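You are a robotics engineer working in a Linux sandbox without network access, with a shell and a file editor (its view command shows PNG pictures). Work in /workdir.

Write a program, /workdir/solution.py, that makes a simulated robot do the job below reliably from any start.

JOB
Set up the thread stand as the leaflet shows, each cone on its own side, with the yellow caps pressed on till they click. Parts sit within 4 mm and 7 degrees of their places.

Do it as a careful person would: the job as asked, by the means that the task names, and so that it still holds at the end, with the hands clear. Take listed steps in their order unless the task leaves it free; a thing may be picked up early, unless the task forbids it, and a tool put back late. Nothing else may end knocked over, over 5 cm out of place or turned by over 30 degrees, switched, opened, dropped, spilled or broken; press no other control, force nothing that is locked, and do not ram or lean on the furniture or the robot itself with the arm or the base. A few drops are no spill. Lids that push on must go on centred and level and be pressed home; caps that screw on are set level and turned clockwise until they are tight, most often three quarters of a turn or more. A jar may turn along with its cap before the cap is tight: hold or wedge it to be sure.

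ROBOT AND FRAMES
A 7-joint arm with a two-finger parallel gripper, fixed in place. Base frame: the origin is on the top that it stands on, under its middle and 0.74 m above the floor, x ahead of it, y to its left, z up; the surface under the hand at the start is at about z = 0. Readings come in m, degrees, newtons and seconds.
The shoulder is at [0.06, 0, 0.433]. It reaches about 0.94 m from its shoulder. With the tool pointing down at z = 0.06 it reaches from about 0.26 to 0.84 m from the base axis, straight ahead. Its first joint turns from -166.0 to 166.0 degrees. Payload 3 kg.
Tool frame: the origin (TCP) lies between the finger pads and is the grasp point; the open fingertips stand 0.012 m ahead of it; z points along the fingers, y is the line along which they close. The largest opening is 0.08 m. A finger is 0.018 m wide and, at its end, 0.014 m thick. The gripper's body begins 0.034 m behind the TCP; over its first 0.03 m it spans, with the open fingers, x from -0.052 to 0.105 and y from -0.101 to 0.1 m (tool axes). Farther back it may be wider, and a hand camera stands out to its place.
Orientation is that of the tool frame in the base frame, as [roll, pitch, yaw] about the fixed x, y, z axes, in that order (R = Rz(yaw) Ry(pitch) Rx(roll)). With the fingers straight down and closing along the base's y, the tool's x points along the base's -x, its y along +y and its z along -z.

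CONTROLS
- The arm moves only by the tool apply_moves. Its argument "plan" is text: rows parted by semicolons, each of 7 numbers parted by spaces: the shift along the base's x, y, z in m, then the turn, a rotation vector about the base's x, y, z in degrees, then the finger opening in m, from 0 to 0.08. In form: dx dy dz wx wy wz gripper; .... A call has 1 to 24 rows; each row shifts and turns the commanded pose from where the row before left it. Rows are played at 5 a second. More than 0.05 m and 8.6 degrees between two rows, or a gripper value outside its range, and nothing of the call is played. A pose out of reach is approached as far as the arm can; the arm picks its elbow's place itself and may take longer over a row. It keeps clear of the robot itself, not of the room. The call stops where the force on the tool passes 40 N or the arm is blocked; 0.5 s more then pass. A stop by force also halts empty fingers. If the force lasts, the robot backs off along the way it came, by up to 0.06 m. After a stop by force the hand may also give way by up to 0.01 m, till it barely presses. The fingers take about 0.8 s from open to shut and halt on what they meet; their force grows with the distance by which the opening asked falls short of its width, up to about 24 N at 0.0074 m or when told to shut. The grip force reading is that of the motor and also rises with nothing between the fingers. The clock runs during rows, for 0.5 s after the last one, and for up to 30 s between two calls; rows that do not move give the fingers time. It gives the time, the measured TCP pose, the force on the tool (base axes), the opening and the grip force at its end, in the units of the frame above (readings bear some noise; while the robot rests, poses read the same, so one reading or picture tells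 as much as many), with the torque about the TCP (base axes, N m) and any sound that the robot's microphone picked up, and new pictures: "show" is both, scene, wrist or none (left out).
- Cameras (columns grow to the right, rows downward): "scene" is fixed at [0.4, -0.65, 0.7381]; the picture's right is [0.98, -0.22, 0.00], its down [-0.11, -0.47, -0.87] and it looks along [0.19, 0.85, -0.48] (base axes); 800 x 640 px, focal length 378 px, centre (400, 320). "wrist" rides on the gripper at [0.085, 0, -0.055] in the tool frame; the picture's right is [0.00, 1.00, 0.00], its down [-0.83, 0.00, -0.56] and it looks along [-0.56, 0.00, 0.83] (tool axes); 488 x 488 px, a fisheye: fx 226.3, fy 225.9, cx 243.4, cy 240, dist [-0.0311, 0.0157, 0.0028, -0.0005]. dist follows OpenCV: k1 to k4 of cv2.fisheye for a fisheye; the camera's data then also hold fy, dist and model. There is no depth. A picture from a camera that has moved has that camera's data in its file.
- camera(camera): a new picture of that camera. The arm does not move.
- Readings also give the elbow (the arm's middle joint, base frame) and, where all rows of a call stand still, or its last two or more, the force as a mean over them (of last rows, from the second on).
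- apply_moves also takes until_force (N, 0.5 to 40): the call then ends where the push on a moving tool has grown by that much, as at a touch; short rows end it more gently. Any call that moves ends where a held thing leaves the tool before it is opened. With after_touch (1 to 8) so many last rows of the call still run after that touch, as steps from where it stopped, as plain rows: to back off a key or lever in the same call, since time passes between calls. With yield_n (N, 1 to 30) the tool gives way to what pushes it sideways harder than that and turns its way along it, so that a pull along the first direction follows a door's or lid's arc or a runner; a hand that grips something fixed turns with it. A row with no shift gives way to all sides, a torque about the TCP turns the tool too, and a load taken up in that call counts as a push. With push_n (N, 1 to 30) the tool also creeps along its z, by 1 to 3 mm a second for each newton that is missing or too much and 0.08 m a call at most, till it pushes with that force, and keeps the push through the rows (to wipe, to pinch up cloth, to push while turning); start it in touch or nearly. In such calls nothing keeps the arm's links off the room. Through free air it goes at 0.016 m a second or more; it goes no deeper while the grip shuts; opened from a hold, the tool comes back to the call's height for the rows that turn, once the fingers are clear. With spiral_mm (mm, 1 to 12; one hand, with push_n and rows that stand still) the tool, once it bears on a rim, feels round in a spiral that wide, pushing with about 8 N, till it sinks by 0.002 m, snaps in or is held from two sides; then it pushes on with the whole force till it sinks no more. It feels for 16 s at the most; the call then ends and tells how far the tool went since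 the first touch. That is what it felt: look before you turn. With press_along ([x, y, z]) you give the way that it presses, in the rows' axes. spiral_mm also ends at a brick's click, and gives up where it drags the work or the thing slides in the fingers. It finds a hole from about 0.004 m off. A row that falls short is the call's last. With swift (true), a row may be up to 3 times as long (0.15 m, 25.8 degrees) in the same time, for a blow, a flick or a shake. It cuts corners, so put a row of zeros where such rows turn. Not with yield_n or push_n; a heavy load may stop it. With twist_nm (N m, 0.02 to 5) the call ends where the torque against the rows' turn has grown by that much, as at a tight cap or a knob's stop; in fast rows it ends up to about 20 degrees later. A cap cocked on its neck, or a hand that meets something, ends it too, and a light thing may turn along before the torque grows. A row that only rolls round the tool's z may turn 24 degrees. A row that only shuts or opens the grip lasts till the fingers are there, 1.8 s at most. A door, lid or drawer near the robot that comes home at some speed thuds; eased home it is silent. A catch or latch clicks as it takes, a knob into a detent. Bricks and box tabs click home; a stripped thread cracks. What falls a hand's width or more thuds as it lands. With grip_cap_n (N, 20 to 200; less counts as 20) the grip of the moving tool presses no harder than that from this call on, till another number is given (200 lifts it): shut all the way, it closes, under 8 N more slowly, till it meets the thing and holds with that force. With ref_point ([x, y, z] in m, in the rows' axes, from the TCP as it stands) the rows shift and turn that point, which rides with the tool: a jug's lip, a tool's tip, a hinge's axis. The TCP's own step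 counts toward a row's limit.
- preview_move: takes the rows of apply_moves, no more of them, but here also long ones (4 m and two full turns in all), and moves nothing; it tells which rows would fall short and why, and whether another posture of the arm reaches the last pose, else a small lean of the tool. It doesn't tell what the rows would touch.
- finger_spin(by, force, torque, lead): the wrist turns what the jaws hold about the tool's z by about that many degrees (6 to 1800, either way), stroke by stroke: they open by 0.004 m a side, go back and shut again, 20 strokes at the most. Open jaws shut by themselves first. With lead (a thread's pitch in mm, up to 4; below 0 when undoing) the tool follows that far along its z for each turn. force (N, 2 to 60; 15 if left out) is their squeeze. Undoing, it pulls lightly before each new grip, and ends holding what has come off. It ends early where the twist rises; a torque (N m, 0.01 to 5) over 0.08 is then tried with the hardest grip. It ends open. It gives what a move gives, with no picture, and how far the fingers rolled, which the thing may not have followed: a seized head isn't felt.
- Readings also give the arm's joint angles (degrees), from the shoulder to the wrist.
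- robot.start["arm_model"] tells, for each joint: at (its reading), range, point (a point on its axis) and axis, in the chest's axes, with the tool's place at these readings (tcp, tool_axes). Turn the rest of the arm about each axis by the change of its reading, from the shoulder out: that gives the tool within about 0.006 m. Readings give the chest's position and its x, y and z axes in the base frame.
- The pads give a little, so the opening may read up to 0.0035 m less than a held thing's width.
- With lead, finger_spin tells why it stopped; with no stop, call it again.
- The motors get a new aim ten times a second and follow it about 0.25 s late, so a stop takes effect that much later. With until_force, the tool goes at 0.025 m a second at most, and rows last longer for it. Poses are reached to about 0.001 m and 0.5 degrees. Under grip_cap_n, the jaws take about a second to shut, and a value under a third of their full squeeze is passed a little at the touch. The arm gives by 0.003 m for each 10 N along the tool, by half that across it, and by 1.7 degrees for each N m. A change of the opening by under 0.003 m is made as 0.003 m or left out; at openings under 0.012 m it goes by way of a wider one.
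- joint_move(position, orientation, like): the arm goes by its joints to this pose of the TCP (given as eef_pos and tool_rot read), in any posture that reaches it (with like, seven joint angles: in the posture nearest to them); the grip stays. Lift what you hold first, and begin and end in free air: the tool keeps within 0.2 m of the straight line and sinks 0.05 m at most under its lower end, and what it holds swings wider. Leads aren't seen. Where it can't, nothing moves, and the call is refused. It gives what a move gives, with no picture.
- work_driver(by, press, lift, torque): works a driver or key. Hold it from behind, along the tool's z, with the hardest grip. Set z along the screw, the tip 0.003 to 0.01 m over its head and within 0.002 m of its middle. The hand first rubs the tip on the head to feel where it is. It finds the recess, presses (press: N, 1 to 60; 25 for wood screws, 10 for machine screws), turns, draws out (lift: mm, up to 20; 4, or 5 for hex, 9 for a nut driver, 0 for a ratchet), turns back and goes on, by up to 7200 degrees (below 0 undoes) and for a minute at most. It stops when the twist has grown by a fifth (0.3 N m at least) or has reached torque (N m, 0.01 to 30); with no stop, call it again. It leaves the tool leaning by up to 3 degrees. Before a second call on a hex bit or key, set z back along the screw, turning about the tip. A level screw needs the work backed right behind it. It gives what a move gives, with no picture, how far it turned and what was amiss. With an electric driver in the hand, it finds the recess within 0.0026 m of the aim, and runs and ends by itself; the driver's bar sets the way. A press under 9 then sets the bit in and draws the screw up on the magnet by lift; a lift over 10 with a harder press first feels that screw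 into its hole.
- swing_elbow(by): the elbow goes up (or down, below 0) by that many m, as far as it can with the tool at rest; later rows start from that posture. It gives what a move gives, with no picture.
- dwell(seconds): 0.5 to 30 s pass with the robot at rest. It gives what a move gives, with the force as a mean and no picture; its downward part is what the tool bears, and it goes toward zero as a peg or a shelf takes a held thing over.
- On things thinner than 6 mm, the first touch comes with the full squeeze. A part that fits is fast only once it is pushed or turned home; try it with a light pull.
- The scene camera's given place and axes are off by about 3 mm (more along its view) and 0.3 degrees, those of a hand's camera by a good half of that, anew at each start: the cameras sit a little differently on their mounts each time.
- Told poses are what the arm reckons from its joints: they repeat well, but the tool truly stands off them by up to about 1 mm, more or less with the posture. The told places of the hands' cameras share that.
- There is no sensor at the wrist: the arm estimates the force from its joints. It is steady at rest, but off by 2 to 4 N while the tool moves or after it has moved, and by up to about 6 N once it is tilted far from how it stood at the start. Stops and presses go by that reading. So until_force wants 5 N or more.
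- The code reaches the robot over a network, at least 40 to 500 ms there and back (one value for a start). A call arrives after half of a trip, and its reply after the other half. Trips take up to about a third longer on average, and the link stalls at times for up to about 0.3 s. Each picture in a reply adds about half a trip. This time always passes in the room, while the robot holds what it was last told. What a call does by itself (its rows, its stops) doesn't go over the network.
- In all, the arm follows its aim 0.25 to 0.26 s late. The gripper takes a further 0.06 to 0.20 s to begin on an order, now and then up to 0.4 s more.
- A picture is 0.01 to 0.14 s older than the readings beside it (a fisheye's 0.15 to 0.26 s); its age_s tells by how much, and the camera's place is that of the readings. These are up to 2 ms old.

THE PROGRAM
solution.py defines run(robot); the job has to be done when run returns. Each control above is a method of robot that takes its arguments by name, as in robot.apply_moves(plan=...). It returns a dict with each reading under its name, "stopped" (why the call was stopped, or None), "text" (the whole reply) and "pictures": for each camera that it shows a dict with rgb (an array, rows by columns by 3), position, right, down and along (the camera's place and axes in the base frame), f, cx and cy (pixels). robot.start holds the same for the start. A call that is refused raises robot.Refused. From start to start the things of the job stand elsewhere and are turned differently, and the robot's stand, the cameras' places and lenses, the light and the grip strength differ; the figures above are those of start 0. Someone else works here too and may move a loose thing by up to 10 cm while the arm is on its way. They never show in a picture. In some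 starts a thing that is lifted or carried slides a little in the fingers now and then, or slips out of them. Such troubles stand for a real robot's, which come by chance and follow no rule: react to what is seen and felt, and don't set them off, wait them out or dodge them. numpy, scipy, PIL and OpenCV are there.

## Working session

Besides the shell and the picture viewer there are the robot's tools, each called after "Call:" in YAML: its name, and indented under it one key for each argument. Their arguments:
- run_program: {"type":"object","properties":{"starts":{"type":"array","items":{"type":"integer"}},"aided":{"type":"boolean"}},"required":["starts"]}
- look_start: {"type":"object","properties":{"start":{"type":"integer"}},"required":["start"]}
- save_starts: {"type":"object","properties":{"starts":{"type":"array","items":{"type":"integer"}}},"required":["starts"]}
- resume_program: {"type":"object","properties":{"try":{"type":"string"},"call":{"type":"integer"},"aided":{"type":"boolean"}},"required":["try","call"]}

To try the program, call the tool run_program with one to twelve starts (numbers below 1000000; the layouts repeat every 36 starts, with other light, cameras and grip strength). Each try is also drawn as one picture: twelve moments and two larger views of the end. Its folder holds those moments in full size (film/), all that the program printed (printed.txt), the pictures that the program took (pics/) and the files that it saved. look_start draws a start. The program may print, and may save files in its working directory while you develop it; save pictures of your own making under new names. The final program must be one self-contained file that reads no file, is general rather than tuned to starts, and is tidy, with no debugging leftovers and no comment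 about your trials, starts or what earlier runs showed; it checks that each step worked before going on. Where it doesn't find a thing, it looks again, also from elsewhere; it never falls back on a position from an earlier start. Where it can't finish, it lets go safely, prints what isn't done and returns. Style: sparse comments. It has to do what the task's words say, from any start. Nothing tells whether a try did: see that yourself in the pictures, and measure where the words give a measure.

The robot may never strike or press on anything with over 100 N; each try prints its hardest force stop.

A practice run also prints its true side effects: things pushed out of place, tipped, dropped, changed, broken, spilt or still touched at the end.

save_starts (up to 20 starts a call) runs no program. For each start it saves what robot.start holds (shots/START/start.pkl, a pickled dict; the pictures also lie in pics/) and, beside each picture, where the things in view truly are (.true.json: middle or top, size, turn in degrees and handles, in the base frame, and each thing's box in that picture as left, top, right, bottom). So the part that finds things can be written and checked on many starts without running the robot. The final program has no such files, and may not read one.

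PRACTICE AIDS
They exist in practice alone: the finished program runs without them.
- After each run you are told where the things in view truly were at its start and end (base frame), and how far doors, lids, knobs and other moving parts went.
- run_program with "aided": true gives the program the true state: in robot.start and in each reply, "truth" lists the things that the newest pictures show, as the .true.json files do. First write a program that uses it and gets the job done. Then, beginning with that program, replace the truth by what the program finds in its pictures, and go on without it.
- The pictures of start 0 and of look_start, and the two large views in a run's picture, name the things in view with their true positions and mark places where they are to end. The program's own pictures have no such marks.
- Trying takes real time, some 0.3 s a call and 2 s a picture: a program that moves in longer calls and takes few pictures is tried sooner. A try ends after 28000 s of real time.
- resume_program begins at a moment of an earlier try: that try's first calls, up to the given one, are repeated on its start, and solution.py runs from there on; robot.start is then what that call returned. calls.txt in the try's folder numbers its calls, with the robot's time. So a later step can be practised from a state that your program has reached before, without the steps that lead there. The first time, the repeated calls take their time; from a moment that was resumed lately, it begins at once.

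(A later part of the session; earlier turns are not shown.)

Call:
run_program:
  starts: [216,237,238,244,245,246,247,249,251,252,253,254]

```text
start 216: the program ran to its end; ended at 480 s after 287 calls; force stops 0; side effects: none; picture: runs/050_start216/film.png
truly, at the start (base frame, m): thread stand foot middle [0.226, 0.394, 0.018], turned -91.0 degrees; cone spindle middle [0.37, 0.712, 0.067], turned -107.0 degrees; cone holder middle [0.254, 0.726, 0.018], turned -107.0 degrees; red thread cone middle [0.374, 0.085, 0.044], turned -78.0 degrees; cone spindle middle [0.35, 0.645, 0.067], turned -107.0 degrees; cone holder middle [0.225, 0.63, 0.018], turned -107.0 degrees; blue thread cone middle [0.35, 0.192, 0.044], turned -78.0 degrees; guide mast middle [0.33, 0.578, 0.091], turned -107.0 degrees; thread guide middle [0.237, 0.111, 0.013], turned -78.0 degrees; spindle cap middle [0.273, 0.196, 0.013], turned -78.0 degrees; spindle cap middle [0.305, 0.049, 0.013], turned -78.0 degrees; thread stand leaflet middle [0.555, 0.39, 0.133], turned -90.0 degrees; thread cone tray middle [0.294, 0.124, 0.007], turned -78.0 degrees
truly, at the end (base frame, m): thread stand foot middle [0.226, 0.394, 0.018], turned -91.0 degrees; cone holder middle [0.207, 0.34, 0.042], turned -123.0 degrees; red thread cone middle [0.21, 0.45, 0.078], turned -3.0 degrees; cone holder middle [0.21, 0.45, 0.042], turned -108.0 degrees; blue thread cone middle [0.207, 0.339, 0.078], turned -49.0 degrees; guide mast middle [0.266, 0.393, 0.097], turned -91.0 degrees; thread guide middle [0.238, 0.394, 0.172], turned -91.0 degrees; spindle cap middle [0.21, 0.45, 0.132], turned -63.0 degrees; spindle cap middle [0.206, 0.339, 0.132], turned 85.0 degrees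; thread stand leaflet middle [0.555, 0.39, 0.133], turned -90.0 degrees; spindle tray middle [0.283, 0.665, 0.014], turned -107.0 degrees; thread cone tray middle [0.294, 0.124, 0.007], turned -78.0 degrees
The thread stand is set up.

start 237: the program ran to its end; ended at 570 s after 298 calls; force stops 0; side effects: none; picture: runs/050_start237/film.png
truly, at the start (base frame, m): thread stand foot middle [0.302, 0.453, 0.018], turned 84.0 degrees; cone spindle middle [0.228, 0.092, 0.067], turned 99.0 degrees; cone holder middle [0.339, 0.129, 0.018], turned 99.0 degrees; red thread cone middle [0.178, 0.758, 0.044], turned 110.0 degrees; cone spindle middle [0.217, 0.161, 0.067], turned 99.0 degrees; cone holder middle [0.324, 0.228, 0.018], turned 99.0 degrees; blue thread cone middle [0.216, 0.655, 0.044], turned 110.0 degrees; guide mast middle [0.207, 0.23, 0.091], turned 99.0 degrees; thread guide middle [0.317, 0.75, 0.013], turned 110.0 degrees; spindle cap middle [0.293, 0.661, 0.013], turned 110.0 degrees; spindle cap middle [0.242, 0.802, 0.013], turned 110.0 degrees; thread stand leaflet middle [-0.004, 0.444, 0.133], turned 91.0 degrees
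truly, at the end (base frame, m): thread stand foot middle [0.302, 0.453, 0.018], turned 84.0 degrees; cone holder middle [0.326, 0.506, 0.042], turned 123.0 degrees; red thread cone middle [0.314, 0.397, 0.078], turned 74.0 degrees; cone holder middle [0.314, 0.397, 0.042], turned 27.0 degrees; blue thread cone middle [0.326, 0.507, 0.078], turned 88.0 degrees; guide mast middle [0.264, 0.458, 0.097], turned 84.0 degrees; thread guide middle [0.293, 0.455, 0.171], turned 84.0 degrees; spindle cap middle [0.314, 0.397, 0.132], turned 120.0 degrees; spindle cap middle [0.326, 0.506, 0.132], turned 179.0 degrees; thread stand leaflet middle [-0.004, 0.444, 0.133], turned 91.0 degrees; thread cone tray middle [0.266, 0.732, 0.007], turned 111.0 degrees; spindle tray middle [0.287, 0.172, 0.014], turned 99.0 degrees
spindle, right: the leaflet isn't where it was
The thread stand is set up.

start 238: the program ran to its end; ended at 538 s after 284 calls; force stops 0; side effects: none; picture: runs/050_start238/film.png
truly, at the start (base frame, m): thread stand foot middle [0.469, 0.278, 0.018], turned 46.0 degrees; cone spindle middle [0.18, 0.108, 0.067], turned 39.0 degrees; cone holder middle [0.267, 0.031, 0.018], turned 39.0 degrees; red thread cone middle [0.619, 0.548, 0.044], turned 51.0 degrees; cone spindle middle [0.235, 0.152, 0.067], turned 39.0 degrees; cone holder middle [0.346, 0.093, 0.018], turned 39.0 degrees; blue thread cone middle [0.55, 0.462, 0.044], turned 51.0 degrees; guide mast middle [0.29, 0.195, 0.091], turned 39.0 degrees; thread guide middle [0.685, 0.425, 0.013], turned 51.0 degrees; spindle cap middle [0.597, 0.399, 0.013], turned 51.0 degrees; spindle cap middle [0.69, 0.517, 0.013], turned 51.0 degrees; spindle tray middle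 [0.279, 0.097, 0.014], turned 39.0 degrees
truly, at the end (base frame, m): thread stand foot middle [0.469, 0.278, 0.018], turned 46.0 degrees; cone holder middle [0.52, 0.306, 0.042], turned 27.0 degrees; red thread cone middle [0.444, 0.227, 0.078], turned -7.0 degrees; cone holder middle [0.444, 0.226, 0.042], turned 84.0 degrees; blue thread cone middle [0.521, 0.306, 0.078], turned 39.0 degrees; guide mast middle [0.441, 0.305, 0.097], turned 48.0 degrees; thread guide middle [0.462, 0.285, 0.171], turned 48.0 degrees; spindle cap middle [0.444, 0.226, 0.132], turned 24.0 degrees; spindle cap middle [0.52, 0.306, 0.132], turned 39.0 degrees; thread stand leaflet middle [0.251, 0.47, 0.133], turned 45.0 degrees; thread cone tray middle [0.639, 0.461, 0.007], turned 51.0 degrees; spindle tray middle [0.279, 0.097, 0.014], turned 38.0 degrees
The thread stand is set up.

start 244: the program ran to its end; ended at 526 s after 294 calls; force stops 0; side effects: none; picture: runs/050_start244/film.png
truly, at the start (base frame, m): thread stand foot middle [0.489, 0.234, 0.018], turned -138.0 degrees; cone spindle middle [0.796, 0.357, 0.067], turned -135.0 degrees; cone holder middle [0.701, 0.425, 0.018], turned -135.0 degrees; red thread cone middle [0.366, -0.072, 0.044], turned -120.0 degrees; cone spindle middle [0.746, 0.308, 0.067], turned -135.0 degrees; cone holder middle [0.63, 0.355, 0.018], turned -135.0 degrees; blue thread cone middle [0.421, 0.023, 0.044], turned -120.0 degrees; guide mast middle [0.697, 0.259, 0.091], turned -135.0 degrees; thread guide middle [0.283, 0.039, 0.013], turned -120.0 degrees; spindle cap middle [0.366, 0.078, 0.013], turned -120.0 degrees; spindle cap middle [0.291, -0.052, 0.013], turned -120.0 degrees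; thread stand leaflet middle [0.703, -0.01, 0.133], turned -135.0 degrees; thread cone tray middle [0.333, 0.01, 0.007], turned -120.0 degrees
truly, at the end (base frame, m): thread stand foot middle [0.489, 0.234, 0.018], turned -138.0 degrees; cone holder middle [0.437, 0.211, 0.042], turned -153.0 degrees; red thread cone middle [0.519, 0.285, 0.078], turned -78.0 degrees; cone holder middle [0.518, 0.285, 0.042], turned -137.0 degrees; blue thread cone middle [0.438, 0.211, 0.078], turned -93.0 degrees; guide mast middle [0.516, 0.205, 0.097], turned -136.0 degrees; thread guide middle [0.497, 0.225, 0.172], turned -136.0 degrees; spindle cap middle [0.518, 0.285, 0.132], turned -62.0 degrees; spindle cap middle [0.438, 0.211, 0.132], turned -138.0 degrees; spindle tray middle [0.697, 0.358, 0.014], turned -135.0 degrees; thread stand leaflet middle [0.703, -0.01, 0.133], turned -135.0 degrees; thread cone tray middle [0.333, 0.01, 0.007], turned -120.0 degrees
The thread stand is set up.

start 245: the program ran to its end; ended at 511 s after 298 calls; force stops 0; side effects: none; picture: runs/050_start245/film.png
truly, at the start (base frame, m): thread stand foot middle [0.515, 0.111, 0.018], turned 48.0 degrees; cone spindle middle [0.229, -0.118, 0.067], turned 71.0 degrees; cone holder middle [0.344, -0.136, 0.018], turned 71.0 degrees; red thread cone middle [0.713, 0.395, 0.044], turned 35.0 degrees; cone spindle middle [0.252, -0.051, 0.067], turned 71.0 degrees; cone holder middle [0.377, -0.042, 0.018], turned 71.0 degrees; blue thread cone middle [0.623, 0.331, 0.044], turned 35.0 degrees; guide mast middle [0.275, 0.015, 0.091], turned 71.0 degrees; thread guide middle [0.742, 0.258, 0.013], turned 35.0 degrees; spindle cap middle [0.65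, 0.258, 0.013], turned 35.0 degrees; spindle cap middle [0.773, 0.345, 0.013], turned 35.0 degrees; spindle tray middle [0.318, -0.074, 0.014], turned 71.0 degrees; thread stand leaflet middle [0.322, 0.329, 0.133], turned 45.0 degrees
truly, at the end (base frame, m): thread stand foot middle [0.515, 0.111, 0.018], turned 48.0 degrees; cone holder middle [0.566, 0.14, 0.042], turned 179.0 degrees; red thread cone middle [0.493, 0.058, 0.078], turned 9.0 degrees; cone holder middle [0.492, 0.058, 0.042], turned 134.0 degrees; blue thread cone middle [0.567, 0.141, 0.078], turned 24.0 degrees; guide mast middle [0.486, 0.138, 0.097], turned 49.0 degrees; thread guide middle [0.508, 0.119, 0.172], turned 49.0 degrees; spindle cap middle [0.493, 0.058, 0.132], turned 4.0 degrees; spindle cap middle [0.566, 0.141, 0.132], turned 24.0 degrees; thread stand leaflet middle [0.322, 0.329, 0.133], turned 45.0 degrees; thread cone tray middle [0.709, 0.306, 0.007], turned 35.0 degrees; spindle tray middle [0.318, -0.074, 0.014], turned 71.0 degrees
The thread stand is set up.

start 246: the program ran to its end; ended at 623 s after 316 calls; force stops 0; side effects: none; picture: runs/050_start246/film.png
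truly, at the start (base frame, m): thread stand foot middle [0.266, 0.396, 0.018], turned -99.0 degrees; cone spindle middle [0.336, 0.726, 0.067], turned -85.0 degrees; cone holder middle [0.224, 0.696, 0.018], turned -85.0 degrees; red thread cone middle [0.337, 0.062, 0.044], turned -92.0 degrees; cone spindle middle [0.343, 0.657, 0.067], turned -85.0 degrees; cone holder middle [0.232, 0.597, 0.018], turned -85.0 degrees; blue thread cone middle [0.341, 0.172, 0.044], turned -92.0 degrees; guide mast middle [0.349, 0.587, 0.091], turned -85.0 degrees; thread guide middle [0.211, 0.121, 0.013], turned -92.0 degrees; spindle cap middle [0.266, 0.194, 0.013], turned -92.0 degrees; spindle cap middle [0.262, 0.044, 0.013], turned -92.0 degrees; spindle tray middle [0.273, 0.65, 0.014], turned -85.0 degrees
truly, at the end (base frame, m): thread stand foot middle [0.266, 0.396, 0.018], turned -99.0 degrees; cone holder middle [0.239, 0.345, 0.042], turned -110.0 degrees; red thread cone middle [0.257, 0.453, 0.078], turned -41.0 degrees; cone holder middle [0.257, 0.453, 0.042], turned -95.0 degrees; blue thread cone middle [0.239, 0.344, 0.078], turned -57.0 degrees; guide mast middle [0.305, 0.39, 0.097], turned -99.0 degrees; thread guide middle [0.278, 0.394, 0.172], turned -99.0 degrees; spindle cap middle [0.257, 0.454, 0.132], turned -27.0 degrees; spindle cap middle [0.239, 0.345, 0.132], turned -101.0 degrees; thread stand leaflet middle [0.555, 0.39, 0.133], turned -90.0 degrees; spindle tray middle [0.273, 0.651, 0.014], turned -85.0 degrees; thread cone tray middle [0.269, 0.119, 0.007], turned -92.0 degrees
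cap, left: the cap isn't where it was
The thread stand is set up.

start 247: the program ran to its end; ended at 530 s after 294 calls; force stops 0; side effects: none; picture: runs/050_start247/film.png
truly, at the start (base frame, m): thread stand foot middle [0.497, -0.269, 0.018], turned -168.0 degrees; cone spindle middle [0.829, -0.37, 0.067], turned 169.0 degrees; cone holder middle [0.831, -0.254, 0.018], turned 169.0 degrees; red thread cone middle [0.177, -0.356, 0.044], turned -162.0 degrees; cone spindle middle [0.76, -0.358, 0.067], turned 169.0 degrees; cone holder middle [0.732, -0.235, 0.018], turned 169.0 degrees; blue thread cone middle [0.281, -0.322, 0.044], turned -162.0 degrees; guide mast middle [0.692, -0.345, 0.091], turned 169.0 degrees; thread guide middle [0.189, -0.217, 0.013], turned -162.0 degrees; spindle cap middle [0.277, -0.244, 0.013], turned -162.0 degrees; spindle cap middle [0.134, -0.291, 0.013], turned -162.0 degrees; thread cone tray middle [0.207, -0.272, 0.007], turned -162.0 degrees; thread stand leaflet middle [0.466, -0.56, 0.133], turned -180.0 degrees
truly, at the end (base frame, m): thread stand foot middle [0.497, -0.269, 0.018], turned -168.0 degrees; cone holder middle [0.439, -0.262, 0.042], turned 151.0 degrees; red thread cone middle [0.547, -0.24, 0.078], turned -106.0 degrees; cone holder middle [0.547, -0.241, 0.042], turned 163.0 degrees; blue thread cone middle [0.439, -0.263, 0.078], turned -136.0 degrees; guide mast middle [0.505, -0.307, 0.097], turned -169.0 degrees; thread guide middle [0.499, -0.279, 0.171], turned -169.0 degrees; spindle cap middle [0.547, -0.241, 0.132], turned -140.0 degrees; spindle cap middle [0.44, -0.262, 0.132], turned -180.0 degrees; thread stand leaflet middle [0.466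, -0.56, 0.133], turned -180.0 degrees; spindle tray middle [0.773, -0.289, 0.014], turned 169.0 degrees; thread cone tray middle [0.207, -0.272, 0.007], turned -162.0 degrees
The thread stand is set up.

start 249: the program ran to its end; ended at 489 s after 285 calls; force stops 0; side effects: none; picture: runs/050_start249/film.png
truly, at the start (base frame, m): thread stand foot middle [0.284, 0.396, 0.018], turned -86.0 degrees; cone spindle middle [0.336, 0.749, 0.067], turned -72.0 degrees; cone holder middle [0.232, 0.695, 0.018], turned -72.0 degrees; red thread cone middle [0.35, 0.062, 0.044], turned -99.0 degrees; cone spindle middle [0.357, 0.682, 0.067], turned -72.0 degrees; cone holder middle [0.263, 0.6, 0.018], turned -72.0 degrees; blue thread cone middle [0.368, 0.17, 0.044], turned -99.0 degrees; guide mast middle [0.378, 0.616, 0.091], turned -72.0 degrees; thread guide middle [0.233, 0.137, 0.013], turned -99.0 degrees; spindle cap middle [0.298, 0.202, 0.013], turned -99.0 degrees; spindle cap middle [0.273, 0.054, 0.013], turned -99.0 degrees; thread stand leaflet middle [0.555, 0.39, 0.133], turned -90.0 degrees; thread cone tray middle [0.29, 0.127, 0.007], turned -99.0 degrees
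truly, at the end (base frame, m): thread stand foot middle [0.284, 0.396, 0.018], turned -86.0 degrees; cone holder middle [0.27, 0.339, 0.042], turned -98.0 degrees; red thread cone middle [0.262, 0.449, 0.078], turned -94.0 degrees; cone holder middle [0.262, 0.449, 0.042], turned -82.0 degrees; blue thread cone middle [0.27, 0.339, 0.078], turned -96.0 degrees; guide mast middle [0.323, 0.398, 0.097], turned -86.0 degrees; thread guide middle [0.294, 0.396, 0.171], turned -86.0 degrees; spindle cap middle [0.262, 0.449, 0.132], turned -157.0 degrees; spindle cap middle [0.27, 0.339, 0.132], turned -112.0 degrees; thread stand leaflet middle [0.555, 0.39, 0.133], turned -90.0 degrees; spindle tray middle [0.291, 0.661, 0.014], turned -72.0 degrees; thread cone tray middle [0.29, 0.128, 0.007], turned -99.0 degrees
The thread stand is set up.

start 251: the program ran to its end; ended at 548 s after 319 calls; force stops 0; side effects: none; picture: runs/050_start251/film.png
truly, at the start (base frame, m): thread stand foot middle [0.393, -0.261, 0.018], turned -164.0 degrees; cone spindle middle [0.707, -0.382, 0.067], turned 160.0 degrees; cone holder middle [0.727, -0.267, 0.018], turned 160.0 degrees; red thread cone middle [0.06, -0.372, 0.044], turned 177.0 degrees; cone spindle middle [0.641, -0.359, 0.067], turned 160.0 degrees; cone holder middle [0.633, -0.233, 0.018], turned 160.0 degrees; blue thread cone middle [0.17, -0.379, 0.044], turned 177.0 degrees; guide mast middle [0.575, -0.335, 0.091], turned 160.0 degrees; thread guide middle [0.123, -0.248, 0.013], turned 177.0 degrees; spindle cap middle [0.194, -0.305, 0.013], turned 177.0 degrees; spindle cap middle [0.045, -0.296, 0.013], turned 177.0 degrees; spindle tray middle [0.665, -0.293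, 0.014], turned 160.0 degrees
truly, at the end (base frame, m): thread stand foot middle [0.393, -0.261, 0.018], turned -164.0 degrees; cone holder middle [0.335, -0.259, 0.042], turned 174.0 degrees; red thread cone middle [0.442, -0.229, 0.078], turned -107.0 degrees; cone holder middle [0.441, -0.229, 0.042], turned 163.0 degrees; blue thread cone middle [0.335, -0.259, 0.078], turned -153.0 degrees; guide mast middle [0.404, -0.299, 0.097], turned -164.0 degrees; thread guide middle [0.396, -0.272, 0.172], turned -164.0 degrees; spindle cap middle [0.442, -0.229, 0.132], turned 132.0 degrees; spindle cap middle [0.335, -0.259, 0.132], turned 163.0 degrees; thread stand leaflet middle [0.39, -0.555, 0.133], turned 180.0 degrees; spindle tray middle [0.665, -0.293, 0.014], turned 160.0 degrees; thread cone tray middle [0.119, -0.306, 0.007], turned 177.0 degrees
holder, right: the fingers didn't close on the holder alone
The thread stand is set up.

start 252: the program ran to its end; ended at 498 s after 289 calls; force stops 0; side effects: none; picture: runs/050_start252/film.png
truly, at the start (base frame, m): thread stand foot middle [0.226, 0.394, 0.018], turned -91.0 degrees; cone spindle middle [0.37, 0.712, 0.067], turned -107.0 degrees; cone holder middle [0.254, 0.726, 0.018], turned -107.0 degrees; red thread cone middle [0.374, 0.085, 0.044], turned -78.0 degrees; cone spindle middle [0.35, 0.645, 0.067], turned -107.0 degrees; cone holder middle [0.225, 0.63, 0.018], turned -107.0 degrees; blue thread cone middle [0.35, 0.192, 0.044], turned -78.0 degrees; guide mast middle [0.33, 0.578, 0.091], turned -107.0 degrees; thread guide middle [0.237, 0.111, 0.013], turned -78.0 degrees; spindle cap middle [0.273, 0.196, 0.013], turned -78.0 degrees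; spindle cap middle [0.305, 0.049, 0.013], turned -78.0 degrees; spindle tray middle [0.283, 0.665, 0.014], turned -107.0 degrees
truly, at the end (base frame, m): thread stand foot middle [0.226, 0.394, 0.018], turned -91.0 degrees; cone holder middle [0.207, 0.34, 0.042], turned -108.0 degrees; red thread cone middle [0.209, 0.45, 0.078], turned -4.0 degrees; cone holder middle [0.209, 0.45, 0.042], turned -107.0 degrees; blue thread cone middle [0.207, 0.34, 0.078], turned -49.0 degrees; guide mast middle [0.266, 0.393, 0.097], turned -91.0 degrees; thread guide middle [0.238, 0.394, 0.172], turned -91.0 degrees; spindle cap middle [0.209, 0.449, 0.132], turned -124.0 degrees; spindle cap middle [0.207, 0.34, 0.132], turned 116.0 degrees; thread stand leaflet middle [0.555, 0.39, 0.133], turned -90.0 degrees; spindle tray middle [0.283, 0.665, 0.014], turned -107.0 degrees; thread cone tray middle [0.294, 0.124, 0.007], turned -78.0 degrees
The thread stand is set up.

start 253: the program ran to its end; ended at 562 s after 285 calls; force stops 0; side effects: none; picture: runs/050_start253/film.png
truly, at the start (base frame, m): thread stand foot middle [0.511, 0.242, 0.018], turned -13.0 degrees; cone spindle middle [0.194, 0.376, 0.067], turned -6.0 degrees; cone holder middle [0.202, 0.259, 0.018], turned -6.0 degrees; red thread cone middle [0.82, 0.338, 0.044], turned 14.0 degrees; cone spindle middle [0.264, 0.369, 0.067], turned -6.0 degrees; cone holder middle [0.302, 0.249, 0.018], turned -6.0 degrees; blue thread cone middle [0.713, 0.311, 0.044], turned 14.0 degrees; guide mast middle [0.334, 0.361, 0.091], turned -6.0 degrees; thread guide middle [0.798, 0.201, 0.013], turned 14.0 degrees; spindle cap middle [0.712, 0.233, 0.013], turned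 14.0 degrees; spindle cap middle [0.857, 0.27, 0.013], turned 14.0 degrees; spindle tray middle [0.257, 0.299, 0.014], turned -6.0 degrees; thread stand leaflet middle [0.51, 0.555, 0.133], turned 0.0 degrees
truly, at the end (base frame, m): thread stand foot middle [0.511, 0.242, 0.018], turned -13.0 degrees; cone holder middle [0.561, 0.212, 0.042], turned -79.0 degrees; red thread cone middle [0.453, 0.236, 0.078], turned 167.0 degrees; cone holder middle [0.454, 0.237, 0.042], turned -19.0 degrees; blue thread cone middle [0.561, 0.212, 0.078], turned -14.0 degrees; guide mast middle [0.52, 0.28, 0.097], turned -13.0 degrees; thread guide middle [0.514, 0.253, 0.172], turned -13.0 degrees; spindle cap middle [0.454, 0.236, 0.132], turned -28.0 degrees; spindle cap middle [0.561, 0.212, 0.132], turned -104.0 degrees; thread stand leaflet middle [0.51, 0.555, 0.133], turned 0.0 degrees; thread cone tray middle [0.783, 0.258, 0.007], turned 15.0 degrees; spindle tray middle [0.257, 0.299, 0.014], turned -6.0 degrees
The thread stand is set up.

start 254: the program ran to its end; ended at 514 s after 284 calls; force stops 0; side effects: none; picture: runs/050_start254/film.png
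truly, at the start (base frame, m): thread stand foot middle [0.417, 0.248, 0.018], turned -1.0 degrees; cone spindle middle [0.083, 0.383, 0.067], turned -9.0 degrees; cone holder middle [0.085, 0.267, 0.018], turned -9.0 degrees; red thread cone middle [0.718, 0.327, 0.044], turned -6.0 degrees; cone spindle middle [0.152, 0.373, 0.067], turned -9.0 degrees; cone holder middle [0.184, 0.251, 0.018], turned -9.0 degrees; blue thread cone middle [0.609, 0.338, 0.044], turned -6.0 degrees; guide mast middle [0.221, 0.362, 0.091], turned -9.0 degrees; thread guide middle [0.651, 0.205, 0.013], turned -6.0 degrees; spindle cap middle [0.582, 0.265, 0.013], turned -6.0 degrees; spindle cap middle [0.731, 0.25, 0.013], turned -6.0 degrees; thread cone tray middle [0.657, 0.263, 0.007], turned -6.0 degrees; thread stand leaflet middle [0.41, 0.555, 0.133], turned 0.0 degrees; spindle tray middle [0.141, 0.304, 0.014], turned -9.0 degrees
truly, at the end (base frame, m): thread stand foot middle [0.417, 0.248, 0.018], turned -1.0 degrees; cone holder middle [0.362, 0.231, 0.042], turned -70.0 degrees; red thread cone middle [0.362, 0.232, 0.078], turned -21.0 degrees; cone holder middle [0.472, 0.23, 0.042], turned -83.0 degrees; blue thread cone middle [0.472, 0.231, 0.078], turned 10.0 degrees; guide mast middle [0.418, 0.287, 0.097], turned -1.0 degrees; thread guide middle [0.417, 0.259, 0.171], turned -1.0 degrees; spindle cap middle [0.362, 0.231, 0.132], turned -20.0 degrees; spindle cap middle [0.472, 0.23, 0.132], turned -5.0 degrees; thread stand leaflet middle [0.41, 0.555, 0.133], turned 0.0 degrees; thread cone tray middle [0.657, 0.263, 0.007], turned -6.0 degrees; spindle tray middle [0.141, 0.303, 0.014], turned -9.0 degrees
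The thread stand is set up.
```

View /workdir/runs/050_start251/film.png

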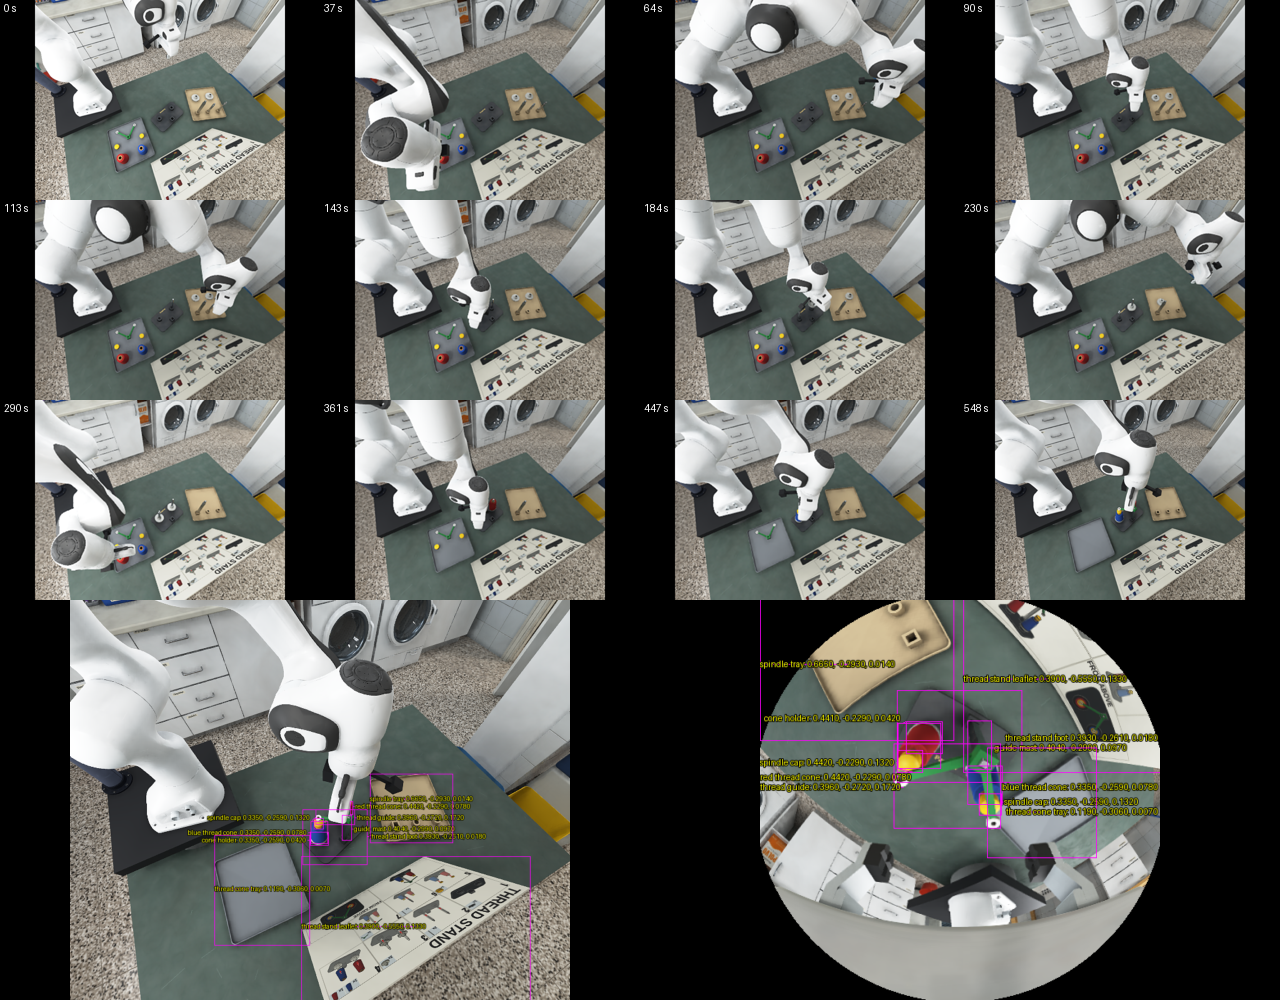

